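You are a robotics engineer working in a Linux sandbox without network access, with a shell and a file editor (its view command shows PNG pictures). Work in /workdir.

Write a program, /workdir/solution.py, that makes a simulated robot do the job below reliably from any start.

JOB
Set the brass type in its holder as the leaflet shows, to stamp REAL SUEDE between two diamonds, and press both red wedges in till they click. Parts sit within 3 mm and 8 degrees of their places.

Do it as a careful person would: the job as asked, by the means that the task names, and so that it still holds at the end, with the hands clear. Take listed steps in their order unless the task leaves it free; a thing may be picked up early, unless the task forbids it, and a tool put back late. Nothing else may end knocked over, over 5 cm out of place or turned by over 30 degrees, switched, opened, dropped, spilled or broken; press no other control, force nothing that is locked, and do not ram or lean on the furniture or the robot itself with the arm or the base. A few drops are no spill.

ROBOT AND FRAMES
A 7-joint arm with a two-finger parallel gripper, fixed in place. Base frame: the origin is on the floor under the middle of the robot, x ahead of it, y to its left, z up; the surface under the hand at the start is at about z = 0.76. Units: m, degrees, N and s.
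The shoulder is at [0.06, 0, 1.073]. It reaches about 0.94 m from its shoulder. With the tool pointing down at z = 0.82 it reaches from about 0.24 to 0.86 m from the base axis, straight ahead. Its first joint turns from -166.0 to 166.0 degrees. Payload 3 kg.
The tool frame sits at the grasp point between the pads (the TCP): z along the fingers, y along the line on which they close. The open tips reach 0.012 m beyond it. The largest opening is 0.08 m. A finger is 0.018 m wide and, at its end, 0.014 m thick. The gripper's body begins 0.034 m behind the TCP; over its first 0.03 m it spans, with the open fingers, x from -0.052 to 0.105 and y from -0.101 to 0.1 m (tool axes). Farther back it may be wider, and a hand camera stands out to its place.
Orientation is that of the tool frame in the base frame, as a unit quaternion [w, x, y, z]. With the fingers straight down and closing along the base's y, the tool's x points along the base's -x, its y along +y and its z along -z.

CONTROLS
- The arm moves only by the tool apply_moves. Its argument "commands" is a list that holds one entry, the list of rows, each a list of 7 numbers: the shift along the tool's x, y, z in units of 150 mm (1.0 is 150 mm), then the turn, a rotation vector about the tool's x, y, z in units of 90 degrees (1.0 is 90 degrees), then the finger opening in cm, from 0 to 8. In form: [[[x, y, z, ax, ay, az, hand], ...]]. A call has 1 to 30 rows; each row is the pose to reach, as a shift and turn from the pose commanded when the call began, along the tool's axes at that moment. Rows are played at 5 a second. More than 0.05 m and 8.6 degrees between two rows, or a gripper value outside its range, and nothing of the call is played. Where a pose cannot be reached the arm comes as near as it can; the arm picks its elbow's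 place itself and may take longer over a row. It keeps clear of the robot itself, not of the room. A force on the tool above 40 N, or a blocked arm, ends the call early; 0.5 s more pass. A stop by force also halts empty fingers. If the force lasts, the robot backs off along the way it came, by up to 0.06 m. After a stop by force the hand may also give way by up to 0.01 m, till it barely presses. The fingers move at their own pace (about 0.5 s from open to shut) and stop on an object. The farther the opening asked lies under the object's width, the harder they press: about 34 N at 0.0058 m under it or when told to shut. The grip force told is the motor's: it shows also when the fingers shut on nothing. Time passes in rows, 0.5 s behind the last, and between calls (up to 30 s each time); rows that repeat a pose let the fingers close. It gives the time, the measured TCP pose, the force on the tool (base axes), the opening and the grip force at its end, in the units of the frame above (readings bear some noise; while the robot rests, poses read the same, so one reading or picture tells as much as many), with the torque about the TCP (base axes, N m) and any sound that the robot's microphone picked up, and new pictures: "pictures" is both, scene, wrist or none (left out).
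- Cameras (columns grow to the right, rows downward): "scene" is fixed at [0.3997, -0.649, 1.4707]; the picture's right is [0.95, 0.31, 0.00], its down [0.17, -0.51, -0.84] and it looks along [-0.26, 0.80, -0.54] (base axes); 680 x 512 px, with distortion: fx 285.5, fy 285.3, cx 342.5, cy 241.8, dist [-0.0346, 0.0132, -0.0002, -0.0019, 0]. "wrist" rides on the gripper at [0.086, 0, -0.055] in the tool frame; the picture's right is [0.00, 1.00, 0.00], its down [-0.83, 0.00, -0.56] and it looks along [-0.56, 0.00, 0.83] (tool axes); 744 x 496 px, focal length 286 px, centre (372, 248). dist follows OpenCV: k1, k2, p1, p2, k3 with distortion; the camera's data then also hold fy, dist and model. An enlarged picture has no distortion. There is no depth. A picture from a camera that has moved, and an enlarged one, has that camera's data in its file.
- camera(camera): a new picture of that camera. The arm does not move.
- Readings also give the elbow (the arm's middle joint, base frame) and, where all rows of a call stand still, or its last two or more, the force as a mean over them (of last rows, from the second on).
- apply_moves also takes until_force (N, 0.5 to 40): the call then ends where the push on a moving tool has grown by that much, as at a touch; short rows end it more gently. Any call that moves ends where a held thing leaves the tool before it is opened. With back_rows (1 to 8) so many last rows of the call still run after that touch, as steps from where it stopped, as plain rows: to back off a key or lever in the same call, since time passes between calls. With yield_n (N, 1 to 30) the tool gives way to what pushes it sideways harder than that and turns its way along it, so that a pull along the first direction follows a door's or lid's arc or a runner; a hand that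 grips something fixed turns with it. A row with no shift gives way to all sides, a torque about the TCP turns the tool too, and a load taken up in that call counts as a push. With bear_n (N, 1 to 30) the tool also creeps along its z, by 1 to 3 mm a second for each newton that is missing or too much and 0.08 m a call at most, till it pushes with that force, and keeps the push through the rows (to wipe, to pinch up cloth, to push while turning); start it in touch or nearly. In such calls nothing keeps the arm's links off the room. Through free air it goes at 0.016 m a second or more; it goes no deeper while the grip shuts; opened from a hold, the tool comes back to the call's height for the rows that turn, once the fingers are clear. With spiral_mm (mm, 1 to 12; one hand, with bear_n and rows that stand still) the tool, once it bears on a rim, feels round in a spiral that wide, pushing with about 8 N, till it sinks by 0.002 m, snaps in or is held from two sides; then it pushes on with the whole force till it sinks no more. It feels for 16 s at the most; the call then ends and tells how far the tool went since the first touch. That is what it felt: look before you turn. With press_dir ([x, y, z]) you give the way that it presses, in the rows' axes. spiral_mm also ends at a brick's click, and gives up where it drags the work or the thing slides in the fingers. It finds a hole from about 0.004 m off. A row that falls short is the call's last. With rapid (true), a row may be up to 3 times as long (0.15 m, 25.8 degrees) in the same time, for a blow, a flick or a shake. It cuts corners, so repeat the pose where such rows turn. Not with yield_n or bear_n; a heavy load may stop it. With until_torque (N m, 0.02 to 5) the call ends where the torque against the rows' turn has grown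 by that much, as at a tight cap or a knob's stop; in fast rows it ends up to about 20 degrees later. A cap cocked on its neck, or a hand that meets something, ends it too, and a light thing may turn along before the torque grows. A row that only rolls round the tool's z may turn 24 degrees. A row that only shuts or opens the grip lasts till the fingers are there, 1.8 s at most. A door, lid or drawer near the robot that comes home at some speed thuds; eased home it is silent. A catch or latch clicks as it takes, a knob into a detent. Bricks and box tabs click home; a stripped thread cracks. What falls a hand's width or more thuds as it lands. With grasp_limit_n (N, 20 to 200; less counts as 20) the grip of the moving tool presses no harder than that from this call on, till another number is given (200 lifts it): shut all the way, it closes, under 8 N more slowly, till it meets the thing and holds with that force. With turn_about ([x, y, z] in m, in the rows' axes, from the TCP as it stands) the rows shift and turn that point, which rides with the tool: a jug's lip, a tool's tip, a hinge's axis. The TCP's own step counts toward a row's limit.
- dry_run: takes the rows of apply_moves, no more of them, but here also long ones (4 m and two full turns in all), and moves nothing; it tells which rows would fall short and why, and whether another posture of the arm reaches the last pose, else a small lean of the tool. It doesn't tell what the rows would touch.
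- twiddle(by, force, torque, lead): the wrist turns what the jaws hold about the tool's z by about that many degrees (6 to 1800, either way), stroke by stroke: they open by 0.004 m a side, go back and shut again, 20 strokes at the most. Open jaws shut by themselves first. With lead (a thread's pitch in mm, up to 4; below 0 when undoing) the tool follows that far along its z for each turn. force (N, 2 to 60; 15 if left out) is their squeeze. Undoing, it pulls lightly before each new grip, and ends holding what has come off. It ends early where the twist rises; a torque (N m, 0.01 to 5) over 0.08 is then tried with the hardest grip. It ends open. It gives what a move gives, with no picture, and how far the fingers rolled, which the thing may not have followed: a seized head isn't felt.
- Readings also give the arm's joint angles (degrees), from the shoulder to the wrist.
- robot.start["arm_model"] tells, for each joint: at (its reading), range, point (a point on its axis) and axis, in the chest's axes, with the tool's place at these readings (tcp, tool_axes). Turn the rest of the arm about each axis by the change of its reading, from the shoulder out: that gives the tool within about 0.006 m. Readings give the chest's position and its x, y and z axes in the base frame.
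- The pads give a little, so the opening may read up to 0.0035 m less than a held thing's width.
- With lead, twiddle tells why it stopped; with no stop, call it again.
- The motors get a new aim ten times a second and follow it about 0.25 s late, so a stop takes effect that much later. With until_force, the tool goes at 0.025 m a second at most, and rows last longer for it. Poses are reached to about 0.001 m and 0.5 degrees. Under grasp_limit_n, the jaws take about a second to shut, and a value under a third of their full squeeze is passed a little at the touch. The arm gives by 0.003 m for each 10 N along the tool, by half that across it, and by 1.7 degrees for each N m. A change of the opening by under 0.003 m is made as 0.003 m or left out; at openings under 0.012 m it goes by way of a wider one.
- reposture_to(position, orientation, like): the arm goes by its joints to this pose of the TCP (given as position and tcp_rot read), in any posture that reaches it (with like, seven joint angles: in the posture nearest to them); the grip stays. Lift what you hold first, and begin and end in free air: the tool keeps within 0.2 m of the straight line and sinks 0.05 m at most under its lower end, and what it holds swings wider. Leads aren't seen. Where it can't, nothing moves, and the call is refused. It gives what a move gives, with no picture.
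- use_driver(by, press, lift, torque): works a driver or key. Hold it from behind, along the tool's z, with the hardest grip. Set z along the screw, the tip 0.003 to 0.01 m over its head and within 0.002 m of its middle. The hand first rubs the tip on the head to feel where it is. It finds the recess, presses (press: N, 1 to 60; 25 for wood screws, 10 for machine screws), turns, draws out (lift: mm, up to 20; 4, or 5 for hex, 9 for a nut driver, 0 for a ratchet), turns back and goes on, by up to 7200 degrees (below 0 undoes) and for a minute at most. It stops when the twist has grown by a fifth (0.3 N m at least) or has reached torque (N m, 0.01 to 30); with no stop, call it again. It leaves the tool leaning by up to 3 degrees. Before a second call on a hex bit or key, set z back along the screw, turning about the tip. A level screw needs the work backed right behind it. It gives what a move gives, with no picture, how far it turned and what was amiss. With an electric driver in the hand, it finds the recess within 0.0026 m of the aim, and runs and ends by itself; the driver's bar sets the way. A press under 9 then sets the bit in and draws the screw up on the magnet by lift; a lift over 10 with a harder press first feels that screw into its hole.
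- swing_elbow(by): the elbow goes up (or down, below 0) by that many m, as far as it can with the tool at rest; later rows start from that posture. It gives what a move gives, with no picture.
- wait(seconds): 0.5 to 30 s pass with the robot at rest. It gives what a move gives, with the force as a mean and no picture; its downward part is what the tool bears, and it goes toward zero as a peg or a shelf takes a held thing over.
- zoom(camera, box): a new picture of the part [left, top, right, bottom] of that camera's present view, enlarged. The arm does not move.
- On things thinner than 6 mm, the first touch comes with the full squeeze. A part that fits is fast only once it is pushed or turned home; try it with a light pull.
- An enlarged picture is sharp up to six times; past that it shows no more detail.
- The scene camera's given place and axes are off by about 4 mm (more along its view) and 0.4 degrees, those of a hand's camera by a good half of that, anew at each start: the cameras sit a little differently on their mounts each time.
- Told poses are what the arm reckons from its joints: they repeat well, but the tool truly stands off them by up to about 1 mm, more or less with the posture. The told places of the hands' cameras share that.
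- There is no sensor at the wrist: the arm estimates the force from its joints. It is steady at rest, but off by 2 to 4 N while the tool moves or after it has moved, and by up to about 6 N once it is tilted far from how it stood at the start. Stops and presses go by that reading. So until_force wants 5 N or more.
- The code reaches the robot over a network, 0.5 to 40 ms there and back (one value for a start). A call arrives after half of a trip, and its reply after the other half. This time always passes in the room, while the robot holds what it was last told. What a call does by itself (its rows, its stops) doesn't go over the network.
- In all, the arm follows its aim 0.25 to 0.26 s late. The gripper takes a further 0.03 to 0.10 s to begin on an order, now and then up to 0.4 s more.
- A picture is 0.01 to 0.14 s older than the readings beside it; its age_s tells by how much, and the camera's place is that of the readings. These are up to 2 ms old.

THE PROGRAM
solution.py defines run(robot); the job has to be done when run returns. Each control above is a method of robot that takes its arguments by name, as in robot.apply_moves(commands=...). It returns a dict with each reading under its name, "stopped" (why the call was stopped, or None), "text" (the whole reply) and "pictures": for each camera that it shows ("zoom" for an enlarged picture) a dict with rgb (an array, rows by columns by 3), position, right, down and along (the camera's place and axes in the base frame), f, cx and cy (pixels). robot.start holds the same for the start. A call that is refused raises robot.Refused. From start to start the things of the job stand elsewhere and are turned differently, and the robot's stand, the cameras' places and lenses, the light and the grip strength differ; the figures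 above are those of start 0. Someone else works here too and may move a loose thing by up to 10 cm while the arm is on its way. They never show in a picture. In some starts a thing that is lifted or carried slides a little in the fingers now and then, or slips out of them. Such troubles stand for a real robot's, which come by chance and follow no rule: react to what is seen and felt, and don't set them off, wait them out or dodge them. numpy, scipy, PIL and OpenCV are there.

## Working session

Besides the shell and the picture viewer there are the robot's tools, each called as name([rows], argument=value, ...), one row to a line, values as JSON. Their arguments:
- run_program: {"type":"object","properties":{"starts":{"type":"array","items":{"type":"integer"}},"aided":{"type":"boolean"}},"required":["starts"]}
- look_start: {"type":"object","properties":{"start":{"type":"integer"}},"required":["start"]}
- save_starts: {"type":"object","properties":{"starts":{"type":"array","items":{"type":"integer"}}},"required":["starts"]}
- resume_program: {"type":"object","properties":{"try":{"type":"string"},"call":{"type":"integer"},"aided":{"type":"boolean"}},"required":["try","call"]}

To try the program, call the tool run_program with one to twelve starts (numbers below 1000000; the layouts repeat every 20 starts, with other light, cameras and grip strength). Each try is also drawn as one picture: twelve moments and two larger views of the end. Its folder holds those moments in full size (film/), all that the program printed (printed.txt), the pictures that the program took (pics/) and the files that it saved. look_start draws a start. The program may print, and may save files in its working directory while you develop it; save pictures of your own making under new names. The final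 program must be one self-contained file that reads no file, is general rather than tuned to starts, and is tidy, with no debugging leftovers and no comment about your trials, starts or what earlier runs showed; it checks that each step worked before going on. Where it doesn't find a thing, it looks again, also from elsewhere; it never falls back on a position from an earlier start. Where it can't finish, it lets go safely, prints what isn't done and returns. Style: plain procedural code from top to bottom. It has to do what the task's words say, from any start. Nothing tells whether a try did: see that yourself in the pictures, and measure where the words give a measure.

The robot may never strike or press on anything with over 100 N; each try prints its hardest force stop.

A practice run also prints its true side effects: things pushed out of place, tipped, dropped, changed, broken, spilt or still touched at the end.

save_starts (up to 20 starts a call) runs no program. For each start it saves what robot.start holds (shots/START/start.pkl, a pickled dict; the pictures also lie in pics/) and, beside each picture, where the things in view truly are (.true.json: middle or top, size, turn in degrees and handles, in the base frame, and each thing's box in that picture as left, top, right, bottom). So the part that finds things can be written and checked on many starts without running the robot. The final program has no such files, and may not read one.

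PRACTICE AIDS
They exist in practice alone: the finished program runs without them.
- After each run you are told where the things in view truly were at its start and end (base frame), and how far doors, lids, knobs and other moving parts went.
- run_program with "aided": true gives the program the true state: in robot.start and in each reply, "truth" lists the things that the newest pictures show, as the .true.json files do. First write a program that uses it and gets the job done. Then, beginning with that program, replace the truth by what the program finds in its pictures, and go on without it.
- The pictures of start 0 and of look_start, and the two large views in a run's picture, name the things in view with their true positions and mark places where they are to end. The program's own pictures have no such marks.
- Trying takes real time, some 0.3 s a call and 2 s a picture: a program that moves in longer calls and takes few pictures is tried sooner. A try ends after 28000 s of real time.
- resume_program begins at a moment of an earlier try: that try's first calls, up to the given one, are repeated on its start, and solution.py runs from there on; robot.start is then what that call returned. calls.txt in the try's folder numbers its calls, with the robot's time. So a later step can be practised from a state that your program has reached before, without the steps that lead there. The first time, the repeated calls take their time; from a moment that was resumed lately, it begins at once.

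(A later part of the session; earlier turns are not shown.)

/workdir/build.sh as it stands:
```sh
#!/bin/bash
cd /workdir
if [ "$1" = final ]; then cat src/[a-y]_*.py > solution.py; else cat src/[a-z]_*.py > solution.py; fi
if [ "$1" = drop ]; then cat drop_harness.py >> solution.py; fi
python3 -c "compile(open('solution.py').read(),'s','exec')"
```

```bash
cd /workdir && cat src/g_job.py
```

```text
# ---------------------------------------------------------------- handling the pieces

SQUEEZE, TOUCH, HARDEST_PRESS = 20, 9, 38
WEDGE_PROUD, LET_FALL, LEEWAY = 2.0, 0.6, 2.7


def off_by(job, stop):
    """The most, in mm or degrees, by which the tool is off this stance."""
    return np.abs(np.r_[stop] - np.r_[stance(job)]).max()


def reach(job, stop, **options):
    """Goes to a stance, and again if the tool came to rest off it. Tells whether it got there."""
    for _ in range(3):
        if not follow(job, [stop], **options):
            return False
        if off_by(job, stop) < 0.1:
            break
    return off_by(job, stop) < 1.8


def travel(job, stop):
    stops = route(job, stop)
    arrived = not stops or follow(job, stops, pace=20 if job["held"] else 35)
    return arrived and (off_by(job, stop) < 0.4 or reach(job, stop))


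def rise(job):
    follow(job, [at_height(stance(job), max(job["aim"][1][2], job["holder"][1][2] + CARRY_HEIGHT))], pace=10)


def straighten_arm(job):
    """If the wrist has flipped over or the elbow has swung out, takes up the plain posture again, high up."""
    roll, bend = job["reading"]["joint angles"][4:6]
    outward = unit((job["tool"][1] - SHOULDER) * [1, 1, 0])
    swung = np.cross(outward, np.array(job["reading"]["elbow"]) * 1000 - SHOULDER)[2]
    if bend > -5 and abs(roll) < 60 + 2 * abs(job["pitch"]) and abs(swung) < 150:
        return
    place = to_world(job["board"], [0, -60, LOOKOUT_HEIGHT])
    follow(job, [at_height(stance(job), place[2]), (place, job["yaw"], job["pitch"])])
    job["yaw"] = yaw = heading(place - SHOULDER)
    x, y, z, w = Rotation.from_matrix(tool_axes(yaw)).as_quat().tolist()
    note_reading(job, job["robot"].reposture_to(position=(place / 1000).tolist(), orientation=[w, x, y, z],
                                                like=[yaw, 0, 0, 100, 0, 80, 0]))


def survey(job, thorough=False):
    """Makes the list of loose pieces anew, from high over the bench; if thorough, from more sides."""
    straighten_arm(job)
    job["loose"] = []
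    board = job["board"]
    stations = [(-250, -150, 0), (0, -150, 0), (250, -150, 0)]
    if to_local(board, job["aim"][1])[0] > 0:
        stations.reverse()
    if thorough:
        stations += [(330, -40, 0), (110, -20, 0), (-110, -20, 0), (-330, -40, 0), (-120, 60, -90), (120, 60, 90)]
    for x, y, swing in stations:
        yaw = heading(board[0][:, 1]) + swing
        place = to_world(board, [x, y, SURVEY_HEIGHT]) + CAMERA[1][0] * turn(Z, yaw)[:, 0]
        if not travel(job, (place, yaw_near(yaw, place), 0.0)):
            continue
        half = 260 if thorough else 150
        region = to_world(board, [(x + dx, y, 0) for dx in (-half, half) for y in (-150, 170)])

        def wanted(spot):
            local = to_local(board, spot)
            return abs(local[0] - x) < half and abs(local[1]) < BOARD_HALF[1] + half - 60

        note_new_pieces(job, look(job, region), wanted)


def refit_holder(job, views):
    """Measures anew from near by where the channel runs. Tells whether it is still about where it was.

    It starts from the last measure that was taken with the hand facing the same way along the channel.
    """
    side = int(job["tool"][0][:, 0] @ job["holder"][0][:, 0] > 0)
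    holder = job["holder"] = job["holder by side"][side]
    pieces = pieces_but(job) + ([held_piece(job)] if job["held"] else [])
    screens = screens_in(job, views[0]) + [body_of(piece) for piece in pieces]
    pose, share, _ = fit(views, HOLDER, holder, (0.3, 1.5, 0.15, 0, 0, 0.5),
                         lattice((1.2, 2), (3, 8), 0, 0, 0, (1, 3)), screens, holder[0])
    if share > 0.35:
        job["holder"] = job["holder by side"][side] = pose
    return share > 0.35


def inspect(job, piece):
    """Looks at a piece and its surroundings from near by. Returns it as it is now, or None if it is gone."""
    view, around = look(job, piece["pose"][1][None], 23), look(job)
    if on_holder(job, piece):
        refit_holder(job, [around])
    fresh = identify(job, view, project(view, piece["pose"][1]), pieces_but(job, piece))
    job["loose"] = [other for other in job["loose"] if other is not piece]
    if not fresh:
        return None
    job["loose"].append(fresh)
    if np.linalg.norm(fresh["pose"][1] - piece["pose"][1]) > 8:
        return dict(fresh)
    note_new_pieces(job, around, lambda spot: np.linalg.norm(spot - fresh["pose"][1]) < 50)
    return fresh


def ready_for(job, grip):
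    """Whether the hand is over this grip and has seen the piece from there."""
    return grip["piece"] is job["inspected"] and off_by(job, hover_over(job, grip["stop"])) < 10


def best_grip(job, goal, stuck):
    """The cheapest grip on what is in the way on the holder, else on what is, or may be, the goal's piece."""
    name, loose = goal["name"], job["loose"]
    in_the_way = sorted((piece for piece in loose if on_holder(job, piece)),
                        key=lambda piece: to_local(job["holder"], piece["pose"][1])[0])
    brass = [piece for piece in loose if piece["name"] in ("type", "spacer") and name != "wedge"]
    groups = [[piece] for piece in in_the_way] + [
        [piece for piece in loose if piece["name"] == name],
        [piece for piece in brass if piece["name"] == "type" and name in GLYPHS or piece.get("score", 2) < CERTAIN]]
    for group in groups:
        for grips in grips_in_turn(job, group, goal, stuck):
            for grip in sorted(grips, key=lambda grip: grip["cost"] - 1.2 * ready_for(job, grip))[:25]:
                if within_reach(job, grip["stop"]):
                    return grip
    return None


def approach(job, goal, stuck):
    """Brings the hand over a piece, with a grip that rests on a look taken from there.

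    A piece that is hidden from near by, but keeps showing from high up, is taken by that view.
    """
    job["inspected"], searches, unseen = None, 0, []
    for attempt in range(16):
        if job["inspected"] is None:
            straighten_arm(job)
        grip = best_grip(job, goal, stuck)
        if grip is None:
            searches += 1
            if searches > 3:
                break
            survey(job, thorough=searches > 1)
            continue
        job["opening"], place = grip["opening"], grip["piece"]["pose"][1]
        if ready_for(job, grip):
            return grip
        seen_enough = attempt - searches > 2 and grip["piece"] is job["inspected"]
        job["inspected"] = None
        if travel(job, hover_over(job, grip["stop"])):
            if seen_enough or sum(np.linalg.norm(place - other) < 4 for other in unseen) > 1:
                return grip
            job["inspected"] = inspect(job, grip["piece"])
            if job["inspected"] is None:
                unseen.append(place)
                survey(job)
    raise GiveUp("no %s was found that the hand can take" % goal["name"])


def drag(job, grip):
    """Sets the shut fingertips on a piece and draws it along to where there is more room."""
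    stop = grip["stop"]
    set_fingers(job, 0, 6)
    reach(job, hover_over(job, stop))
    if follow(job, [at_height(stop, stop[0][2] + 12)], pace=6, until_force=TOUCH):
        follow(job, [at_height(stop, stop[0][2] - 5)], pace=1, loaded=True, until_force=TOUCH - 2)
    go(job, job["aim"][1] + grip["pull"] - 2 * Z, pace=3, loaded=True, until_force=2 * TOUCH)
    rise(job)


def still_held(job):
    return job["width"] > 8 and "left" not in (job["reading"]["stopped"] or "")


def pick(job, grip):
    """Takes the piece and lifts it. Tells whether it is in the hand."""
    stop, piece = grip["stop"], grip["piece"]
    reach(job, hover_over(job, stop))
    if not (reach(job, at_height(stop, stop[0][2] + 14), pace=10, until_force=TOUCH)
            and reach(job, stop, pace=4, until_force=TOUCH)):
        rise(job)
        return False
    in_hand = compose(inverse(job["tool"]), grip["pose"])
    in_hand[1][1] = 0
    set_fingers(job, 0, 8, loaded=True, grasp_limit_n=SQUEEZE)
    if abs(job["width"] + 0.6 - grip["width"]) > 2.5 and (grip["purpose"] == "set" or job["width"] < 8):
        set_fingers(job, grip["opening"], 4)
        rise(job)
        return False
    job["loose"] = [other for other in job["loose"] if other is not piece]
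    job["held"] = {"name": piece["name"], "grip": in_hand, "from": stop}
    rise(job)
    return still_held(job)


def check_grip(job):
    """Measures how the piece sits between the fingers. Returns the picture, or None if that fails."""
    held = job["held"]
    view = look(job, held_piece(job)["pose"][1][None], 23)
    tool, screens = tool_in(view), screens_in(job, view)
    axes, middle = held["grip"]
    across = axes[:, np.abs(axes[1]).argmax()]
    squared = Rotation.align_vectors([Y * np.sign(across[1])], [across])[0]
    guesses = [(squared.as_matrix() @ axes, middle)]
    if squared.magnitude() > np.radians(4):
        guesses += [(turn(squared.as_rotvec(degrees=True), part) @ axes, middle) for part in (0, 0.25, 0.5, 0.75)]
    best = 0.0, None
    for twist, guess in product((0, 12, -12, 24, -24, 36, -36), guesses):
        start = compose(tool, compose((turn(Y, twist), 7 * (Z - turn(Y, twist) @ Z)), guess))
        pose, share, _ = fit([view], SHAPES[held["name"]], start, (3, 0.4, 3, 1, 6, 1),
                             lattice((6, 15), (0.8, 2), (6, 15), 0, (6, 3), 0), screens, tool[0])
        best = max(best, (share, pose), key=lambda entry: entry[0])
        if share > 0.62:
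            break
    if best[0] < 0.4:
        return None
    held["grip"] = compose(inverse(tool), best[1])
    return view


def let_go(job, opening):
    """Takes the load off the tool, opens the fingers and lifts the hand."""
    if job["reading"]["stopped"]:
        go(job, job["aim"][1] + 1.5 * Z, pace=1)
    job["held"] = None
    set_fingers(job, opening, 5)
    rise(job)


def lower(job, stop):
    """Brings the held piece down, slowly at the end, and no farther than its first firm touch."""
    return (follow(job, [at_height(stop, stop[0][2] + 6)], pace=5, until_force=TOUCH)
            and follow(job, [stop], pace=1.5, loaded=True, until_force=TOUCH))


def put_down(job, stop, piece):
    """Lowers the held piece onto the board under this stance and lets go. Tells whether it got there."""
    axes, middle = held_piece(job, pose_of(stop))["pose"]
    drop = middle[2] + lowest_point(SHAPES[piece["name"]][0], axes) - job["board"][1][2]
    lower(job, at_height(stop, stop[0][2] - min(drop, 1.0)))
    if not still_held(job):
        return False
    let_go(job, job["width"] + 9)
    job["loose"].append(piece)
    return True


def put_back(job):
    """Returns the held piece to where it was taken from."""
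    stop = job["held"]["from"]
    if travel(job, hover_over(job, stop)):
        lower(job, stop)
    let_go(job, job["width"] + 6)


def take_stock(job):
    """After a mishap: empties the hand and looks where everything is now."""
    if job["held"] and still_held(job):
        put_back(job)
    job["held"], job["opening"], job["mishap"] = None, 30, True
    rise(job)
    survey(job)


def park(job, pitch, goal):
    """Puts the held piece down on a free part of the board. Tells whether it got there."""
    for _ in range(5):
        for stop, piece, then in parkings(job, job["held"], pitch, goal):
            if within_reach(job, stop) and (not then or any(within_reach(job, grip["stop"]) for grip in then)):
                break
        else:
            return False
        if not travel(job, hover_over(job, stop)) or not still_held(job):
            return False
        check_grip(job)
        if not note_new_pieces(job, look(job), lambda seen: np.linalg.norm(seen - piece["pose"][1]) < 50):
            return put_down(job, stop, piece)
    return False


def fetch(job, goal):
    """Gets the goal's piece upright into the hand, first freeing it or standing it up if need be."""
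    misses = 0
    for _ in range(24):
        grip = approach(job, goal, stuck=misses == 3)
        if grip["purpose"] == "drag":
            drag(job, grip)
            take_stock(job)
            misses = 0
        elif not pick(job, grip):
            misses += 1
            if job["held"]:
                take_stock(job)
        elif grip["purpose"] == "set":
            return
        elif park(job, grip["release"], goal):
            misses = 0
        else:
            take_stock(job)
    raise GiveUp("the %s could not be taken upright" % goal["name"])


# ---------------------------------------------------------------- setting the row

def insert(job, index):
    """Lowers the held piece into the channel. Tells whether it is in.

    It comes down a little off its neighbour and is slid up to it: type in the channel, a wedge just over it.
    """
    name, held, gap = ROW[index], job["held"], 2.0

    def stance_for(aside, above):
        piece = compose(job["holder"], (np.eye(3), SLOTS[index] - aside * X + above * Z))
        return stance_of(compose(piece, inverse(held["grip"])))

    def feel_to(aside, above, pace):
        return follow(job, [stance_for(aside, above)], pace=pace, loaded=True, until_force=TOUCH)

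    for _ in range(4):
        if not travel(job, stance_for(gap, 30)) or not still_held(job):
            return False
        before = held["grip"]
        view = check_grip(job)
        if not refit_holder(job, [look(job)] + ([view] if view else [])):
            put_back(job)
            get_bearings(job)
            return False
        pad = to_local(held["grip"], [(x, 0, z) for x in (-PAD_HALF, PAD_HALF) for z in (-5, TIP)])
        if view is None or pad[:, 0].max() > SIZES[name][0] / 2 + 1.2 or abs(stance_for(0, 0)[2]) > 8:
            return False
        if np.linalg.norm(held["grip"][1] - before[1]) > 3 or np.trace(held["grip"][0] @ before[0].T) < 2.995:
            continue
        if reach(job, stance_for(gap, 26), pace=4) and feel_to(gap, 14, 4):
            if name == "wedge":
                follow(job, [stance_for(0, 13)], pace=0.6, loaded=True)
            down = feel_to(0, WEDGE_PROUD, 1.5) if name == "wedge" else feel_to(gap, LET_FALL, 1.5)
            above = to_local(job["holder"], held_piece(job)["pose"][1])[2] - SLOTS[index][2]
            if down or still_held(job) and above < 3:
                if name != "wedge":
                    follow(job, [stance_for(0, LET_FALL if down else max(above, 0) + 0.4)], pace=0.6, loaded=True)
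                let_go(job, SIZES[name][1] + 6)
                return True
        rise(job)
        gap *= 1.5
    return False


def sits_in_place(job, index, view, proud=0.0):
    """The pose in the holder of the piece at this place of the row, if it sits well there; else None."""
    name, holder = ROW[index], job["holder"]
    neighbours = [piece for k, piece in enumerate(pieces_but(job)) if k != index or index >= len(job["set"])]
    screens = furniture(job) + screens_in(job, view) + [body_of(piece) for piece in neighbours]
    pose, share, _ = fit([view], SHAPES[name], compose(holder, (np.eye(3), SLOTS[index] + proud * Z)),
                         (2, 0.5, 0.1, 0, 0, 1), lattice((3.5, 12), (0.6, 2), 0, 0, 0, 0), screens, holder[0], 4)
    local = compose(inverse(holder), pose)
    if name in GLYPHS:
        match, read, turned = read_face(view, pose, 0.6, (0,) if name in ALIKE else (0, 180), 0.2)
        share *= match > 0.7 and read == name and turned[0][:, 0] @ pose[0][:, 0] > 0
    if share < 0.4 or abs(local[1][0] - SLOTS[index][0]) > LEEWAY:
        return None
    return local[0], np.r_[local[1][:2], SLOTS[index][2]]


def check_row(job):
    """Reads the row from above. Returns the places whose pieces do not sit well."""
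    for _ in range(3):
        holder = job["holder"]
        place = to_world(holder, [0, -35, 140])
        travel(job, (place, yaw_near(heading(holder[0][:, 1]), place), 0.0))
        view = look(job, holder_corners(holder), 5)
        screens = screens_in(job, view) + [body_of(piece) for piece in pieces_but(job)]
        pose, share, _ = fit([view], HOLDER, holder, (2, 2, 0.1, 0, 0, 0.5),
                             lattice((3, 6), (3, 6), 0, 0, 0, (1, 2)), screens, holder[0])
        if share > 0.35:
            break
        get_bearings(job)
    else:
        raise GiveUp("the holder could not be seen well enough to check the row")
    job["holder"], faults = pose, []
    for index in range(len(job["set"])):
        if index % 5 == 0:
            view = look(job, to_world(pose, np.array(SLOTS[index:index + 5]) + 10 * Z), 12)
        seat = sits_in_place(job, index, view)
        if seat:
            job["set"][index] = seat
        else:
            faults.append(index)
    return faults


def type_is_right(job):
    """Checks the type in the row. From its first fault on, the pieces count as loose again."""
    faults = [index for index in check_row(job) if ROW[index] != "wedge"]
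    if faults:
        del job["set"][faults[0]:]
        survey(job)
    return not faults


def press_wedge(job, index, yaw):
    """Pushes the wedge down with the shut fingertips, a little at a time. Tells whether it clicked."""
    top = SLOTS[index] + [3.5 * np.sign(SLOTS[index][0]), 0, SIZES["wedge"][2] / 2 + WEDGE_PROUD + TIP]
    travel(job, hover_over(job, (to_world(job["holder"], top), yaw, 0.0)))
    refit_holder(job, [look(job)])
    stop = to_world(job["holder"], top), yaw, 0.0
    set_fingers(job, 0, 6)
    reach(job, at_height(stop, stop[0][2] + 12), pace=8)
    reach(job, at_height(stop, stop[0][2] + 2), pace=3)
    idle, clicked = job["reading"]["contact_force"][2], False
    for depth in np.arange(2, 26, 2.0):
        moved = follow(job, [at_height(stop, stop[0][2] - depth)], pace=1.5, loaded=True)
        clicked = bool(job["reading"].get("heard"))
        if clicked or not moved or job["reading"]["contact_force"][2] - idle > HARDEST_PRESS - 5:
            break
    follow(job, [at_height(stop, stop[0][2] + 8)], pace=4)
    rise(job)
    return clicked


def set_piece(job, index):
    """Gets the right piece into this place of the row, and presses it home if it is a wedge.

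    The type is checked before the last wedge goes in, and again before that locks it.
    """
    wedge, last = ROW[index] == "wedge", index == len(ROW) - 1
    if last and not type_is_right(job):
        return
    for _ in range(12):
        goal = {"name": ROW[index], "pose": compose(job["holder"], (STANDING, SLOTS[index]))}
        fetch(job, goal)
        if insert(job, index):
            view, yaw = look(job, goal["pose"][1][None] + 8 * Z, 24), job["yaw"]
            seat = sits_in_place(job, index, view, WEDGE_PROUD * wedge)
            if seat and last and not type_is_right(job):
                return
            if seat and (not wedge or press_wedge(job, index, yaw) or press_wedge(job, index, yaw)):
                job["set"].append(seat)
                return
        elif job["held"] and still_held(job) and park(job, 0.0, goal):
            continue
        take_stock(job)
    raise GiveUp("the %s would not go into its place" % ROW[index])


def restore(job, home):
    """Stands a spare letter on its old place again, if a falling piece has upset it."""
    for _ in range(5):
        for piece in job["loose"]:
            axes, shift = compose(inverse(home["pose"]), piece["pose"])
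            if piece["name"] == home["name"] and np.linalg.norm(shift) < 35 and (
                    abs(axes[0, 0]) if home["name"] == "O" else axes[0, 0]) > np.cos(np.radians(20)):
                return
        fetch(job, home)
        stop = stance_of(compose(home["pose"], inverse(job["held"]["grip"])))
        if travel(job, hover_over(job, stop)) and still_held(job):
            put_down(job, stop, home)
        take_stock(job)
    raise GiveUp("the spare %s could not be stood on its place again" % home["name"])


def get_bearings(job):
    job["opening"] = 80
    find_holder(job)
    calibrate(job)
    find_board(job)
    scan_room(job)
    survey(job)


def withdraw(job):
    """Sets down whatever is in the hand, right under it if there is no way back, and lifts the hand clear."""
    if job["held"] and still_held(job):
        try:
            put_back(job)
        except GiveUp:
            lower(job, at_height(stance(job), BENCH_LEVEL + GRIP_HEIGHT))
            let_go(job, job["width"] + 6)
    go(job, at_height(stance(job), max(job["aim"][1][2], BENCH_LEVEL + 100))[0])


def run(robot):
    job = {"robot": robot, "aim": (np.eye(3), np.zeros(3)), "yaw": 0.0, "pitch": 0.0, "opening": 80,
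           "mount": np.zeros(6), "lens": make_view(robot.start["pictures"]["wrist"]),
           "set": [], "loose": [], "held": None, "mishap": False}
    note_reading(job, robot.start)
    try:
        get_bearings(job)
        spares = [piece for piece in job["loose"] if piece["name"] in GLYPHS and piece["name"] not in ROW]
        for _ in range(3 * len(ROW)):
            set_piece(job, len(job["set"]))
            if len(job["set"]) == len(ROW):
                break
        else:
            raise GiveUp("the row would not stay in place")
        if job["mishap"]:
            survey(job)
            for home in spares:
                restore(job, home)
        faults = check_row(job)
        for index in faults:
            print("Not done: piece %d from the right (%s) does not sit well." % (index + 1, ROW[index]))
        if not faults:
            print("Done: the row is set and both wedges have clicked.")
    except (GiveUp, robot.Refused) as trouble:
        print("Not done: %s. Still to set: %s." % (trouble, ", ".join(ROW[len(job["set"]):]) or "nothing"))
        withdraw(job)
```

```bash
cd /workdir && ./build.sh dev && cmp solution.py good_v4.py && echo same; df -h /workdir | tail -1; du -sh runs | tail -1; nproc; free -g
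```

```text
same
/dev/vda        252G  6.5G   75G   8% /
5.0G	runs
2
               total        used        free      shared  buff/cache   available
Mem:               3           0           3           0           0           3
Swap:              0           0           0
```

run_program(starts=[100,101,102,103,104,105,106,107,108,109])

```text
start 100: the program ran to its end; ended at 474 s after 423 calls; force stops 0; side effects: none; picture: runs/029_start100/film.png
truly, at the start (base frame, m): diamond type middle [0.334, 0.529, 0.781], turned -103.0 degrees; letter r type middle [0.537, 0.158, 0.781], turned -45.0 degrees; letter e type middle [0.257, 0.438, 0.781], turned -45.0 degrees; letter a type middle [0.242, 0.545, 0.781], turned -45.0 degrees; letter l type middle [0.374, 0.489, 0.781], turned 54.0 degrees; blank spacer middle [0.569, 0.135, 0.778], turned -67.0 degrees; letter s type middle [0.583, 0.205, 0.781], turned -45.0 degrees; letter u type middle [0.303, 0.484, 0.781], turned -45.0 degrees; letter e type middle [0.273, 0.515, 0.781], turned -45.0 degrees; letter d type middle [0.506, 0.188, 0.781], turned -45.0 degrees; letter e type middle [0.63, 0.251, 0.781], turned -45.0 degrees; diamond type middle [0.6, 0.282, 0.781], turned -45.0 degrees; red locking wedge middle [0.334, 0.454, 0.779], turned -45.0 degrees; red locking wedge middle [0.649, 0.165, 0.777], turned 86.0 degrees; letter b type middle [0.287, 0.407, 0.781], turned -45.0 degrees
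truly, at the end (base frame, m): diamond type middle [0.421, 0.416, 0.795], turned 135.0 degrees; letter r type middle [0.507, 0.331, 0.795], turned -45.0 degrees; letter e type middle [0.429, 0.407, 0.795], turned -45.0 degrees; letter a type middle [0.489, 0.348, 0.795], turned -45.0 degrees; letter l type middle [0.481, 0.356, 0.795], turned -45.0 degrees; blank spacer middle [0.472, 0.365, 0.792], turned 135.0 degrees; letter s type middle [0.464, 0.373, 0.795], turned -45.0 degrees; letter u type middle [0.455, 0.382, 0.795], turned -45.0 degrees; letter e type middle [0.498, 0.339, 0.795], turned -45.0 degrees; letter d type middle [0.438, 0.399, 0.795], turned -45.0 degrees; letter e type middle [0.446, 0.39, 0.795], turned -45.0 degrees; diamond type middle [0.516, 0.322, 0.795], turned 135.0 degrees; red locking wedge middle [0.525, 0.312, 0.793], turned -135.0 degrees; red locking wedge middle [0.411, 0.427, 0.793], turned -45.0 degrees; type holder middle [0.439, 0.34, 0.781], turned -45.0 degrees; type board middle [0.443, 0.345, 0.764], turned -45.0 degrees
Done: the row is set and both wedges have clicked.

start 101: the program ran to its end; ended at 555 s after 493 calls; force stops 0; side effects: none; picture: runs/029_start101/film.png
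truly, at the start (base frame, m): diamond type middle [0.35, 0.672, 0.781], turned -45.0 degrees; letter r type middle [0.537, 0.299, 0.781], turned -45.0 degrees; letter e type middle [0.262, 0.6, 0.781], turned 171.0 degrees; letter a type middle [0.243, 0.687, 0.781], turned -45.0 degrees; letter l type middle [0.361, 0.636, 0.781], turned -112.0 degrees; blank spacer middle [0.57, 0.399, 0.778], turned 36.0 degrees; letter s type middle [0.583, 0.346, 0.781], turned -45.0 degrees; letter u type middle [0.303, 0.626, 0.781], turned -45.0 degrees; letter e type middle [0.27, 0.635, 0.781], turned -133.0 degrees; letter d type middle [0.518, 0.332, 0.781], turned 147.0 degrees; letter e type middle [0.63, 0.392, 0.781], turned -45.0 degrees; diamond type middle [0.6, 0.423, 0.781], turned -45.0 degrees; red locking wedge middle [0.32, 0.591, 0.777], turned 0.0 degrees; red locking wedge middle [0.64, 0.272, 0.777], turned -12.0 degrees; letter b type middle [0.287, 0.549, 0.781], turned -45.0 degrees; type board middle [0.443, 0.486, 0.764], turned -45.0 degrees
truly, at the end (base frame, m): diamond type middle [0.421, 0.557, 0.795], turned 135.0 degrees; letter r type middle [0.507, 0.472, 0.795], turned -45.0 degrees; letter e type middle [0.43, 0.549, 0.795], turned -45.0 degrees; letter a type middle [0.49, 0.489, 0.795], turned -45.0 degrees; letter l type middle [0.481, 0.497, 0.795], turned -45.0 degrees; blank spacer middle [0.473, 0.506, 0.792], turned -45.0 degrees; letter s type middle [0.465, 0.515, 0.795], turned -45.0 degrees; letter u type middle [0.456, 0.523, 0.795], turned -45.0 degrees; letter e type middle [0.447, 0.531, 0.795], turned -45.0 degrees; letter d type middle [0.438, 0.541, 0.795], turned -45.0 degrees; letter e type middle [0.498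, 0.48, 0.795], turned -45.0 degrees; diamond type middle [0.516, 0.463, 0.795], turned 135.0 degrees; red locking wedge middle [0.411, 0.568, 0.793], turned -45.0 degrees; red locking wedge middle [0.526, 0.453, 0.793], turned -45.0 degrees; type holder middle [0.439, 0.482, 0.781], turned -45.0 degrees; type board middle [0.443, 0.486, 0.764], turned -45.0 degrees
Done: the row is set and both wedges have clicked.

start 102: the program ran to its end; ended at 518 s after 458 calls; force stops 0; side effects: none; picture: runs/029_start102/film.png
truly, at the start (base frame, m): diamond type middle [0.314, 0.708, 0.781], turned -45.0 degrees; letter r type middle [0.501, 0.335, 0.781], turned -45.0 degrees; letter e type middle [0.221, 0.615, 0.781], turned -45.0 degrees; letter a type middle [0.188, 0.713, 0.781], turned -168.0 degrees; letter l type middle [0.345, 0.678, 0.781], turned -45.0 degrees; blank spacer middle [0.686, 0.388, 0.778], turned -13.0 degrees; letter s type middle [0.548, 0.381, 0.781], turned -45.0 degrees; letter u type middle [0.267, 0.646, 0.781], turned 19.0 degrees; letter e type middle [0.237, 0.692, 0.781], turned -45.0 degrees; letter d type middle [0.459, 0.359, 0.781], turned 145.0 degrees; letter e type middle [0.575, 0.427, 0.781], turned 47.0 degrees; diamond type middle [0.564, 0.458, 0.781], turned -45.0 degrees; red locking wedge middle [0.298, 0.631, 0.779], turned -45.0 degrees; red locking wedge middle [0.609, 0.321, 0.779], turned -45.0 degrees; letter b type middle [0.251, 0.584, 0.781], turned -45.0 degrees; type board middle [0.408, 0.521, 0.764], turned -45.0 degrees
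truly, at the end (base frame, m): diamond type middle [0.386, 0.593, 0.795], turned 135.0 degrees; letter r type middle [0.471, 0.507, 0.795], turned -45.0 degrees; letter e type middle [0.411, 0.568, 0.795], turned -45.0 degrees; letter a type middle [0.454, 0.525, 0.795], turned -45.0 degrees; letter l type middle [0.446, 0.533, 0.795], turned -45.0 degrees; blank spacer middle [0.438, 0.542, 0.792], turned 135.0 degrees; letter s type middle [0.428, 0.55, 0.795], turned -45.0 degrees; letter u type middle [0.42, 0.559, 0.795], turned -45.0 degrees; letter e type middle [0.394, 0.585, 0.795], turned -45.0 degrees; letter d type middle [0.403, 0.576, 0.795], turned -45.0 degrees; letter e type middle [0.463, 0.516, 0.795], turned -45.0 degrees; diamond type middle [0.48, 0.499, 0.795], turned -45.0 degrees; red locking wedge middle [0.49, 0.489, 0.793], turned 135.0 degrees; red locking wedge middle [0.375, 0.604, 0.793], turned -45.0 degrees; type holder middle [0.404, 0.517, 0.781], turned -45.0 degrees; type board middle [0.408, 0.521, 0.764], turned -45.0 degrees
Done: the row is set and both wedges have clicked.

start 103: the program ran to its end; ended at 650 s after 562 calls; force stops 0; side effects: none; picture: runs/029_start103/film.png
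truly, at the start (base frame, m): diamond type middle [0.179, 0.629, 0.781], turned -85.0 degrees; letter r type middle [0.36, 0.264, 0.781], turned -45.0 degrees; letter e type middle [0.097, 0.55, 0.781], turned 56.0 degrees; letter a type middle [0.085, 0.651, 0.781], turned -55.0 degrees; letter l type middle [0.203, 0.607, 0.781], turned -45.0 degrees; blank spacer middle [0.323, 0.221, 0.768], turned 136.0 degrees; letter s type middle [0.406, 0.311, 0.781], turned -45.0 degrees; letter u type middle [0.126, 0.59, 0.781], turned -45.0 degrees; letter e type middle [0.096, 0.621, 0.781], turned -45.0 degrees; letter d type middle [0.329, 0.294, 0.781], turned -45.0 degrees; letter e type middle [0.453, 0.357, 0.781], turned -45.0 degrees; diamond type middle [0.423, 0.388, 0.781], turned -45.0 degrees; red locking wedge middle [0.157, 0.56, 0.779], turned -45.0 degrees; red locking wedge middle [0.467, 0.25, 0.779], turned -45.0 degrees; letter b type middle [0.11, 0.513, 0.781], turned -45.0 degrees; type board middle [0.266, 0.451, 0.764], turned -45.0 degrees
truly, at the end (base frame, m): diamond type middle [0.245, 0.521, 0.795], turned 135.0 degrees; letter r type middle [0.33, 0.437, 0.795], turned -45.0 degrees; letter e type middle [0.253, 0.513, 0.795], turned -45.0 degrees; letter a type middle [0.313, 0.454, 0.795], turned -45.0 degrees; letter l type middle [0.304, 0.462, 0.795], turned -45.0 degrees; blank spacer middle [0.296, 0.471, 0.792], turned 135.0 degrees; letter s type middle [0.288, 0.479, 0.795], turned -45.0 degrees; letter u type middle [0.279, 0.487, 0.795], turned -45.0 degrees; letter e type middle [0.27, 0.496, 0.795], turned -45.0 degrees; letter d type middle [0.262, 0.504, 0.795], turned -45.0 degrees; letter e type middle [0.321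, 0.445, 0.795], turned -45.0 degrees; diamond type middle [0.338, 0.428, 0.795], turned 135.0 degrees; red locking wedge middle [0.349, 0.418, 0.793], turned -135.0 degrees; red locking wedge middle [0.234, 0.533, 0.793], turned 135.0 degrees; type holder middle [0.262, 0.446, 0.781], turned -45.0 degrees; type board middle [0.266, 0.451, 0.764], turned -45.0 degrees
Not done: piece 4 from the right (E) does not sit well.

start 104: the program ran to its end; ended at 621 s after 551 calls; force stops 0; side effects: none; picture: runs/029_start104/film.png
truly, at the start (base frame, m): diamond type middle [0.304, 0.704, 0.781], turned -174.0 degrees; letter r type middle [0.511, 0.346, 0.781], turned -62.0 degrees; letter e type middle [0.221, 0.615, 0.781], turned -45.0 degrees; letter a type middle [0.22, 0.729, 0.781], turned -168.0 degrees; letter l type middle [0.35, 0.657, 0.781], turned -147.0 degrees; blank spacer middle [0.682, 0.342, 0.766], turned -44.0 degrees; letter s type middle [0.548, 0.381, 0.781], turned -45.0 degrees; letter u type middle [0.268, 0.661, 0.781], turned -45.0 degrees; letter e type middle [0.237, 0.692, 0.781], turned -45.0 degrees; letter d type middle [0.471, 0.365, 0.781], turned -45.0 degrees; letter e type middle [0.586, 0.437, 0.781], turned 67.0 degrees; diamond type middle [0.564, 0.458, 0.781], turned -45.0 degrees; red locking wedge middle [0.298, 0.631, 0.779], turned -45.0 degrees; red locking wedge middle [0.609, 0.321, 0.779], turned -45.0 degrees; letter p type middle [0.517, 0.412, 0.781], turned -45.0 degrees; letter o type middle [0.562, 0.274, 0.781], turned -45.0 degrees
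truly, at the end (base frame, m): diamond type middle [0.386, 0.593, 0.795], turned 135.0 degrees; letter r type middle [0.471, 0.507, 0.795], turned -45.0 degrees; letter e type middle [0.411, 0.568, 0.795], turned -45.0 degrees; letter a type middle [0.454, 0.524, 0.795], turned -45.0 degrees; letter l type middle [0.446, 0.533, 0.795], turned -45.0 degrees; blank spacer middle [0.437, 0.542, 0.792], turned -45.0 degrees; letter s type middle [0.429, 0.55, 0.795], turned -45.0 degrees; letter u type middle [0.419, 0.559, 0.795], turned -45.0 degrees; letter e type middle [0.394, 0.585, 0.795], turned -45.0 degrees; letter d type middle [0.403, 0.576, 0.795], turned -45.0 degrees; letter e type middle [0.463, 0.516, 0.795], turned -45.0 degrees; diamond type middle [0.48, 0.499, 0.795], turned -45.0 degrees; red locking wedge middle [0.49, 0.489, 0.793], turned 45.0 degrees; red locking wedge middle [0.375, 0.603, 0.793], turned 136.0 degrees; type holder middle [0.404, 0.517, 0.781], turned -45.0 degrees; type board middle [0.408, 0.521, 0.764], turned -45.0 degrees
Done: the row is set and both wedges have clicked.

start 105: the program ran to its end; ended at 660 s after 568 calls; force stops 0; side effects: none; picture: runs/029_start105/film.png
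truly, at the start (base frame, m): diamond type middle [0.315, 0.566, 0.781], turned -45.0 degrees; letter r type middle [0.508, 0.184, 0.781], turned 53.0 degrees; letter e type middle [0.221, 0.473, 0.781], turned -45.0 degrees; letter a type middle [0.17, 0.614, 0.766], turned -47.0 degrees; letter l type middle [0.345, 0.536, 0.781], turned -45.0 degrees; blank spacer middle [0.667, 0.255, 0.778], turned -11.0 degrees; letter s type middle [0.548, 0.24, 0.781], turned -45.0 degrees; letter u type middle [0.268, 0.52, 0.781], turned -45.0 degrees; letter e type middle [0.238, 0.55, 0.781], turned -45.0 degrees; letter d type middle [0.484, 0.227, 0.781], turned 145.0 degrees; letter e type middle [0.587, 0.269, 0.781], turned 143.0 degrees; diamond type middle [0.564, 0.317, 0.781], turned -45.0 degrees; red locking wedge middle [0.298, 0.489, 0.779], turned -45.0 degrees; red locking wedge middle [0.609, 0.179, 0.779], turned -45.0 degrees; letter o type middle [0.562, 0.132, 0.781], turned -45.0 degrees; letter f type middle [0.578, 0.209, 0.781], turned -45.0 degrees
truly, at the end (base frame, m): diamond type middle [0.386, 0.452, 0.795], turned 135.0 degrees; letter r type middle [0.472, 0.366, 0.795], turned -45.0 degrees; letter e type middle [0.394, 0.444, 0.795], turned -45.0 degrees; letter a type middle [0.455, 0.383, 0.795], turned -45.0 degrees; letter l type middle [0.446, 0.392, 0.795], turned -45.0 degrees; blank spacer middle [0.438, 0.4, 0.792], turned -45.0 degrees; letter s type middle [0.429, 0.409, 0.795], turned -45.0 degrees; letter u type middle [0.42, 0.417, 0.795], turned -44.0 degrees; letter e type middle [0.412, 0.426, 0.795], turned -44.0 degrees; letter d type middle [0.403, 0.435, 0.795], turned -45.0 degrees; letter e type middle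 [0.463, 0.375, 0.795], turned -45.0 degrees; diamond type middle [0.48, 0.358, 0.795], turned -45.0 degrees; red locking wedge middle [0.49, 0.347, 0.793], turned -135.0 degrees; red locking wedge middle [0.376, 0.462, 0.793], turned -45.0 degrees; type holder middle [0.404, 0.376, 0.781], turned -45.0 degrees; type board middle [0.408, 0.38, 0.764], turned -45.0 degrees
Done: the row is set and both wedges have clicked.

start 106: the program ran to its end; ended at 557 s after 477 calls; force stops 0; side effects: none; picture: runs/029_start106/film.png
truly, at the start (base frame, m): diamond type middle [0.244, 0.708, 0.781], turned -45.0 degrees; letter r type middle [0.415, 0.333, 0.781], turned 108.0 degrees; letter e type middle [0.151, 0.614, 0.781], turned -45.0 degrees; letter a type middle [0.136, 0.722, 0.781], turned -45.0 degrees; letter l type middle [0.274, 0.677, 0.781], turned -45.0 degrees; blank spacer middle [0.42, 0.608, 0.766], turned 162.0 degrees; letter s type middle [0.477, 0.381, 0.781], turned -45.0 degrees; letter u type middle [0.197, 0.661, 0.781], turned -45.0 degrees; letter e type middle [0.167, 0.692, 0.781], turned -45.0 degrees; letter d type middle [0.4, 0.365, 0.781], turned -45.0 degrees; letter e type middle [0.524, 0.428, 0.781], turned -45.0 degrees; diamond type middle [0.509, 0.467, 0.781], turned 46.0 degrees; red locking wedge middle [0.228, 0.631, 0.779], turned -45.0 degrees; red locking wedge middle [0.538, 0.32, 0.779], turned -45.0 degrees; letter b type middle [0.181, 0.584, 0.781], turned -45.0 degrees; type holder middle [0.333, 0.517, 0.781], turned -45.0 degrees
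truly, at the end (base frame, m): diamond type middle [0.316, 0.592, 0.795], turned -45.0 degrees; letter r type middle [0.401, 0.507, 0.795], turned -45.0 degrees; letter e type middle [0.341, 0.567, 0.795], turned -45.0 degrees; letter a type middle [0.384, 0.524, 0.795], turned -45.0 degrees; letter l type middle [0.375, 0.532, 0.795], turned -45.0 degrees; blank spacer middle [0.367, 0.541, 0.792], turned -45.0 degrees; letter s type middle [0.358, 0.55, 0.795], turned -45.0 degrees; letter u type middle [0.35, 0.558, 0.795], turned -45.0 degrees; letter e type middle [0.324, 0.584, 0.795], turned -45.0 degrees; letter d type middle [0.333, 0.576, 0.795], turned -45.0 degrees; letter e type middle [0.392, 0.516, 0.795], turned -45.0 degrees; diamond type middle [0.409, 0.498, 0.795], turned -45.0 degrees; red locking wedge middle [0.42, 0.489, 0.793], turned -134.0 degrees; red locking wedge middle [0.305, 0.603, 0.793], turned 135.0 degrees; type holder middle [0.333, 0.517, 0.781], turned -45.0 degrees; type board middle [0.337, 0.521, 0.764], turned -45.0 degrees
Done: the row is set and both wedges have clicked.

start 107: the program ran to its end; ended at 518 s after 465 calls; force stops 0; side effects: none; picture: runs/029_start107/film.png
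truly, at the start (base frame, m): diamond type middle [0.279, 0.602, 0.781], turned -45.0 degrees; letter r type middle [0.466, 0.228, 0.781], turned -45.0 degrees; letter e type middle [0.186, 0.508, 0.781], turned -45.0 degrees; letter a type middle [0.174, 0.625, 0.781], turned -157.0 degrees; letter l type middle [0.31, 0.591, 0.781], turned -90.0 degrees; blank spacer middle [0.385, 0.245, 0.769], turned -141.0 degrees; letter s type middle [0.513, 0.275, 0.781], turned -45.0 degrees; letter u type middle [0.233, 0.555, 0.781], turned -45.0 degrees; letter e type middle [0.202, 0.585, 0.781], turned -45.0 degrees; letter d type middle [0.436, 0.259, 0.781], turned -45.0 degrees; letter e type middle [0.559, 0.322, 0.781], turned -45.0 degrees; diamond type middle [0.529, 0.352, 0.781], turned -45.0 degrees; red locking wedge middle [0.263, 0.525, 0.779], turned -45.0 degrees; red locking wedge middle [0.583, 0.203, 0.777], turned 79.0 degrees; letter p type middle [0.482, 0.305, 0.781], turned -45.0 degrees; letter f type middle [0.543, 0.245, 0.781], turned -45.0 degrees
truly, at the end (base frame, m): diamond type middle [0.35, 0.487, 0.795], turned -45.0 degrees; letter r type middle [0.436, 0.401, 0.795], turned -46.0 degrees; letter e type middle [0.376, 0.462, 0.795], turned -45.0 degrees; letter a type middle [0.419, 0.418, 0.795], turned -46.0 degrees; letter l type middle [0.41, 0.427, 0.795], turned -45.0 degrees; blank spacer middle [0.402, 0.436, 0.792], turned 135.0 degrees; letter s type middle [0.393, 0.444, 0.795], turned -46.0 degrees; letter u type middle [0.385, 0.453, 0.795], turned -45.0 degrees; letter e type middle [0.428, 0.41, 0.795], turned -46.0 degrees; letter d type middle [0.367, 0.47, 0.795], turned -45.0 degrees; letter e type middle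 [0.358, 0.479, 0.795], turned -45.0 degrees; diamond type middle [0.445, 0.393, 0.795], turned -45.0 degrees; red locking wedge middle [0.455, 0.383, 0.793], turned 45.0 degrees; red locking wedge middle [0.34, 0.497, 0.793], turned 135.0 degrees; type holder middle [0.368, 0.411, 0.781], turned -45.0 degrees; type board middle [0.373, 0.415, 0.764], turned -45.0 degrees
Done: the row is set and both wedges have clicked.

start 108: the program ran to its end; ended at 609 s after 520 calls; force stops 0; side effects: none; picture: runs/029_start108/film.png
truly, at the start (base frame, m): diamond type middle [0.289, 0.608, 0.781], turned 89.0 degrees; letter r type middle [0.486, 0.227, 0.781], turned -62.0 degrees; letter e type middle [0.186, 0.508, 0.781], turned -45.0 degrees; letter a type middle [0.172, 0.616, 0.781], turned -45.0 degrees; letter l type middle [0.309, 0.571, 0.781], turned -45.0 degrees; blank spacer middle [0.443, 0.517, 0.766], turned -55.0 degrees; letter s type middle [0.513, 0.275, 0.781], turned -45.0 degrees; letter u type middle [0.232, 0.555, 0.781], turned -45.0 degrees; letter e type middle [0.202, 0.586, 0.781], turned -45.0 degrees; letter d type middle [0.455, 0.25, 0.781], turned 62.0 degrees; letter e type middle [0.559, 0.322, 0.781], turned -45.0 degrees; diamond type middle [0.529, 0.352, 0.781], turned -45.0 degrees; red locking wedge middle [0.263, 0.525, 0.779], turned -45.0 degrees; red locking wedge middle [0.57, 0.232, 0.777], turned -58.0 degrees; letter b type middle [0.216, 0.478, 0.781], turned -45.0 degrees; type holder middle [0.368, 0.411, 0.781], turned -45.0 degrees
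truly, at the end (base frame, m): diamond type middle [0.35, 0.487, 0.795], turned -46.0 degrees; letter r type middle [0.436, 0.401, 0.795], turned -45.0 degrees; letter e type middle [0.427, 0.41, 0.795], turned -44.0 degrees; letter a type middle [0.419, 0.419, 0.795], turned -45.0 degrees; letter l type middle [0.41, 0.427, 0.795], turned -45.0 degrees; blank spacer middle [0.402, 0.436, 0.792], turned 135.0 degrees; letter s type middle [0.393, 0.444, 0.795], turned -45.0 degrees; letter u type middle [0.385, 0.453, 0.795], turned -45.0 degrees; letter e type middle [0.376, 0.461, 0.795], turned -45.0 degrees; letter d type middle [0.368, 0.47, 0.795], turned -45.0 degrees; letter e type middle [0.358, 0.478, 0.795], turned -45.0 degrees; diamond type middle [0.444, 0.393, 0.795], turned 135.0 degrees; red locking wedge middle [0.455, 0.383, 0.793], turned -135.0 degrees; red locking wedge middle [0.34, 0.497, 0.793], turned 45.0 degrees; type holder middle [0.368, 0.411, 0.781], turned -45.0 degrees; type board middle [0.372, 0.415, 0.764], turned -45.0 degrees
Done: the row is set and both wedges have clicked.

start 109: the program ran to its end; ended at 574 s after 491 calls; force stops 0; side effects: none; picture: runs/029_start109/film.png
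truly, at the start (base frame, m): diamond type middle [0.283, 0.758, 0.781], turned 5.0 degrees; letter r type middle [0.466, 0.37, 0.781], turned -45.0 degrees; letter e type middle [0.186, 0.65, 0.781], turned -45.0 degrees; letter a type middle [0.147, 0.808, 0.768], turned 40.0 degrees; letter l type middle [0.318, 0.71, 0.781], turned 75.0 degrees; blank spacer middle [0.319, 0.43, 0.768], turned 113.0 degrees; letter s type middle [0.512, 0.417, 0.781], turned -45.0 degrees; letter u type middle [0.232, 0.697, 0.781], turned -45.0 degrees; letter e type middle [0.202, 0.727, 0.781], turned -45.0 degrees; letter d type middle [0.435, 0.4, 0.781], turned -45.0 degrees; letter e type middle [0.559, 0.463, 0.781], turned -45.0 degrees; diamond type middle [0.529, 0.494, 0.781], turned -45.0 degrees; red locking wedge middle [0.263, 0.666, 0.779], turned -45.0 degrees; red locking wedge middle [0.573, 0.356, 0.779], turned -45.0 degrees; letter o type middle [0.527, 0.309, 0.781], turned -45.0 degrees; letter f type middle [0.543, 0.386, 0.781], turned -45.0 degrees
truly, at the end (base frame, m): diamond type middle [0.35, 0.628, 0.795], turned -45.0 degrees; letter r type middle [0.436, 0.543, 0.795], turned -45.0 degrees; letter e type middle [0.359, 0.62, 0.795], turned -45.0 degrees; letter a type middle [0.419, 0.56, 0.795], turned -45.0 degrees; letter l type middle [0.411, 0.568, 0.795], turned -45.0 degrees; blank spacer middle [0.402, 0.576, 0.792], turned -45.0 degrees; letter s type middle [0.393, 0.585, 0.795], turned -45.0 degrees; letter u type middle [0.384, 0.594, 0.795], turned -45.0 degrees; letter e type middle [0.428, 0.551, 0.795], turned -45.0 degrees; letter d type middle [0.367, 0.611, 0.795], turned -45.0 degrees; letter e type middle [0.376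, 0.603, 0.795], turned -45.0 degrees; diamond type middle [0.445, 0.534, 0.795], turned 135.0 degrees; red locking wedge middle [0.455, 0.524, 0.793], turned -135.0 degrees; red locking wedge middle [0.34, 0.639, 0.793], turned 135.0 degrees; type holder middle [0.368, 0.553, 0.781], turned -45.0 degrees; type board middle [0.372, 0.557, 0.764], turned -45.0 degrees
Done: the row is set and both wedges have clicked.
```

```bash
cd /workdir; cat odd.py | head -40; python3 odd.py 029 | cut -c1-170 | head -120
```

```text
import sys,re,glob
for d in sorted(sum([glob.glob(f'/workdir/runs/{a}*') for a in sys.argv[1:]],[])):
    L=open(d+'/log.txt').read().split('\n'); print('##',d.split('/')[-1],L[-2].strip())
    blocks=re.split(r'(?m)^.*set_piece ==== ',open(d+'/log.txt').read()); seq=[]
    m=re.search(r'n=(\d+)',blocks[0]); 
    if not m or m.group(1)!='18': print('   survey',m and m.group(1))
    for b in blocks[1:]:
        head=b.split('\n')[0]; s=''
        for l in b.split('\n')[1:]:
            w=l.split()
            if len(w)<2: continue
            k=w[1]; odd=False
            if k=='pick': s+=w[4][0] if w[3]=='True' else 'X'; odd=w[3]!='True'
            elif k=='inspect': s+='.'; odd='None' in l
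            elif k=='check_grip':
                odd=w[4]!='True'
            elif k=='note_reading': odd='None | snap' not in l and not re.search(r'TOUCH.* (2[234]|1[67])\.\d\]',l)
            elif k=='sits_in_place':
                v=re.findall(r'-?\d+\.\d*',l.split('[')[1]); odd=w[4]!='True' or abs(float(v[0]))>1.5 or float(w[5])<.55
            elif k=='check_row':
                v=[abs(float(x)) for x in re.findall(r'-?\d+\.\d*',l.split('[')[2])]; odd=w[3]!='[]' or max(v)>1.6
            elif k=='refit_holder':
                v=[abs(float(x)) for x in re.findall(r'-?\d+\.\d*',l.split('[')[1].split(']')[0])]; odd=w[3]!='True' or max(v)>1.5
            elif k in('park','press_wedge'): odd=w[3]!='True'
            elif k=='within_reach': s+='r'
            elif k=='straighten_arm': odd='MOVED' in l
            elif k in('let_go','route','end','restore'): pass
            else: odd=True
            if odd: print('   [%s]'%head,re.sub(' +',' ',l)[:30 if k=='survey' else 130])
        seq.append(re.sub('r{3,}','R',s))
    print('   ',' '.join(seq))
## 029_start100 473.0  end 14
    .s .s .s .s .s .s .s .s .s .s .s .s .s .m.t.s
## 029_start101 554.4  end 14
    .mR.Rm.t.s .s .s .s .s .s .s .s .s .s .s .s .m.s ..t.s
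## 029_start102 517.5  end 14
   [3 E]  155.2 note_reading -> stopped in row 8: TOUCH | None | F[-0.5, 0.4, -0.2] w15.4 [37.2 -0.4 45.9] 
    .s .s .s .s .s .m.s .m.s .s .s .s .s rr..s .m.s .s
## 029_start103 649.5  end 14
   [1 diamond]  114.4 sits_in_place -> v45 True 0.75 [-2.01 -0.37 0.52] 
   [5 L]  198.2 note_reading -> stopped in row 5: the held thing left the tool | None | F[0.7, -1.4, -1.4] w0.0 [-153.7 27.5 68.5] 
   [5 L]  198.2 pick -> False move [-153.5 27.5 23.5] y73 p0 cost 4.9 open 28 w0.0 
   [5 L]  208.9 survey -> v75 n=13 type
   [5 L]  247.0 note_reading -> stopped in row 6: the held thing left the tool | None | F[0.9, -1.0, 0.0] w0.0 [-64.3 -84. 66.4] 
   [5 L]  247.0 pick -> False tip [-65. -83.3 17.2] y0 p-33 cost 4.7 open 22 w0.0 
   [5 L]  256.3 straighten_arm -> MOVED [56, -22, 10, 123, 4, 79, -3] sw 23 p-0 
   [5 L]  268.2 survey -> v94 n=13 wedg
   [5 L]  307.8 straighten_arm -> MOVED [56, -22, 10, 123, 4, 79, -4] sw 23 p0 
   [12 diamond]  572.8 refit_holder -> True 0.75 [ 2. -0.39 -0.14] -44.70 
   [13 wedge]  605.7 refit_holder -> True 0.64 [ 2.63 -0.93 0.37] -45.38 
   [13 wedge]  618.7 check_row -> [] [-0.5 -0.5 -0.3 -0.1 0.2 0.3 0.6 0.8 1. 1.2 1.4 1.6 1.9] 
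   [13 wedge]  623.1 refit_holder -> True 0.78 [1.73 0.07 0.55] -44.91 
   [13 wedge]  645.4 survey -> v171 n=4 B[-1
   [13 wedge]  649.5 sits_in_place -> v172 False 0.45 [0.06 0.9 0.07] 
   [13 wedge]  649.5 check_row -> [3] [-0.4 -0.4 -0.1 -0.1 0.3 0.2 0.4 0.6 0.9 1.1 1.3 1.6 1.8 0.3] 
    .s .s .s .s .s .X.m.X.t.s .m.t.s .s .s .s .s .s .m.s .s
## 029_start104 620.6  end 14
   [0 wedge]  55.0 inspect -> v34 None 
   [0 wedge]  64.3 survey -> v54 n=18 wedge
   [2 R]  138.7 note_reading -> stopped in row 9: the held thing left the tool | None | F[-0.4, -0.1, 0.4] w0.0 [ 78.6 -48.9 68.4] 
   [2 R]  138.7 insert -> False 
   [2 R]  153.2 survey -> v84 n=16 spac
   [6 spacer]  325.8 note_reading -> stopped in row 9: the held thing left the tool | None | F[-1.2, 0.3, 0.7] w0.0 [205.5 -93.8 26.9] 
   [6 spacer]  325.8 park -> False E[-198.2 -99.2 11.1] y-0 1.83 
   [6 spacer]  335.4 straighten_arm -> MOVED [64, 1, -7, 98, 0, 81, 0] sw 1 p0 
   [6 spacer]  345.1 survey -> v129 n=12 spa
   [6 spacer]  382.1 straighten_arm -> MOVED [85, 1, -28, 98, 1, 81, -1] sw 4 p0 
   [13 wedge]  615.6 survey -> v189 n=4 B[-1
    ..s .s .s.m.t.s .s .s .s .m.t.s .s .s .s .s .s .s .s
## 029_start105 659.7  end 14
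   [0 wedge]  53.9 inspect -> v35 None 
   [0 wedge]  63.8 survey -> v55 n=18 type[
   [4 A]  183.0 straighten_arm -> MOVED [40, -19, 7, 120, 2, 79, -2] sw 13 p0 
   [4 A]  219.0 straighten_arm -> MOVED [41, -19, 6, 120, 2, 79, -2] sw 12 p0 
   [11 E]  442.2 note_reading -> stopped in row 1: the held thing left the tool | None | F[0.5, 0.2, -0.6] w0.0 [-60.5 -0.8 67.4] 
   [11 E]  442.2 insert -> False 
   [11 E]  458.7 survey -> v135 n=7 diam
   [11 E]  522.9 survey -> v155 n=7 diam
   [13 wedge]  655.6 survey -> v190 n=4 B[-1
   [13 wedge]  659.7 check_row -> [] [0.7 0.2 0.5 0.7 1. 1.2 1.3 1.6 1.6 1.7 1.2 1.3 1.3 1.5] 
    ..s .s .s .s .t..s .m.s .s .s rr..s .s .s .s....m.s .m.s .s
## 029_start106 556.2  end 14
   [12 diamond]  469.2 refit_holder -> True 0.74 [1.67 0.03 0.58] -44.83 
   [13 wedge]  482.4 check_row -> [] [-0.2 -0.1 0.2 0.2 0.5 0.8 1.1 1.3 1.4 1.5 1.7 2. 2.2] 
   [13 wedge]  535.8 check_row -> [] [-0.2 -0.1 0.1 0.2 0.4 0.5 0.6 0.9 1.1 1.1 1.3 1.5 1.7] 
   [13 wedge]  556.2 check_row -> [] [-0.2 -0.1 0.1 0.2 0.4 0.5 0.6 0.9 1.1 1.2 1.3 1.6 1.8 0.4] 
    .s .s .s .s .s .m.s .m.t.s .s .s .s .s .s .m.s .m.s
## 029_start107 517.3  end 14
    .s .s .s .s .s r.m.s .s .s .s .s .s .s .m.s .m.t.s
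## 029_start108 608.7  end 14
   [5 L]  191.4 inspect -> v61 None 
   [5 L]  202.6 survey -> v77 n=13 diam
   [13 wedge]  557.1 straighten_arm -> MOVED [47, -18, 6, 119, 2, 79, -1] sw 11 p-0 
    .s .s .s .s .s ..m.s .m.t.s .s .s .s .s .s r.m.s .m.tR.s
## 029_start109 573.7  end 14
   [4 A]  223.3 straighten_arm -> MOVED [56, 4, 7, 96, 0, 81, 0] sw -2 p-0 
   [13 wedge]  549.4 sits_in_place -> v130 True 0.56 [-2.66 0.44 2.06] 
    .s .s .s .s .m.t.s .s .m.tr.s .s .s .s .s .s .m.s .s
```

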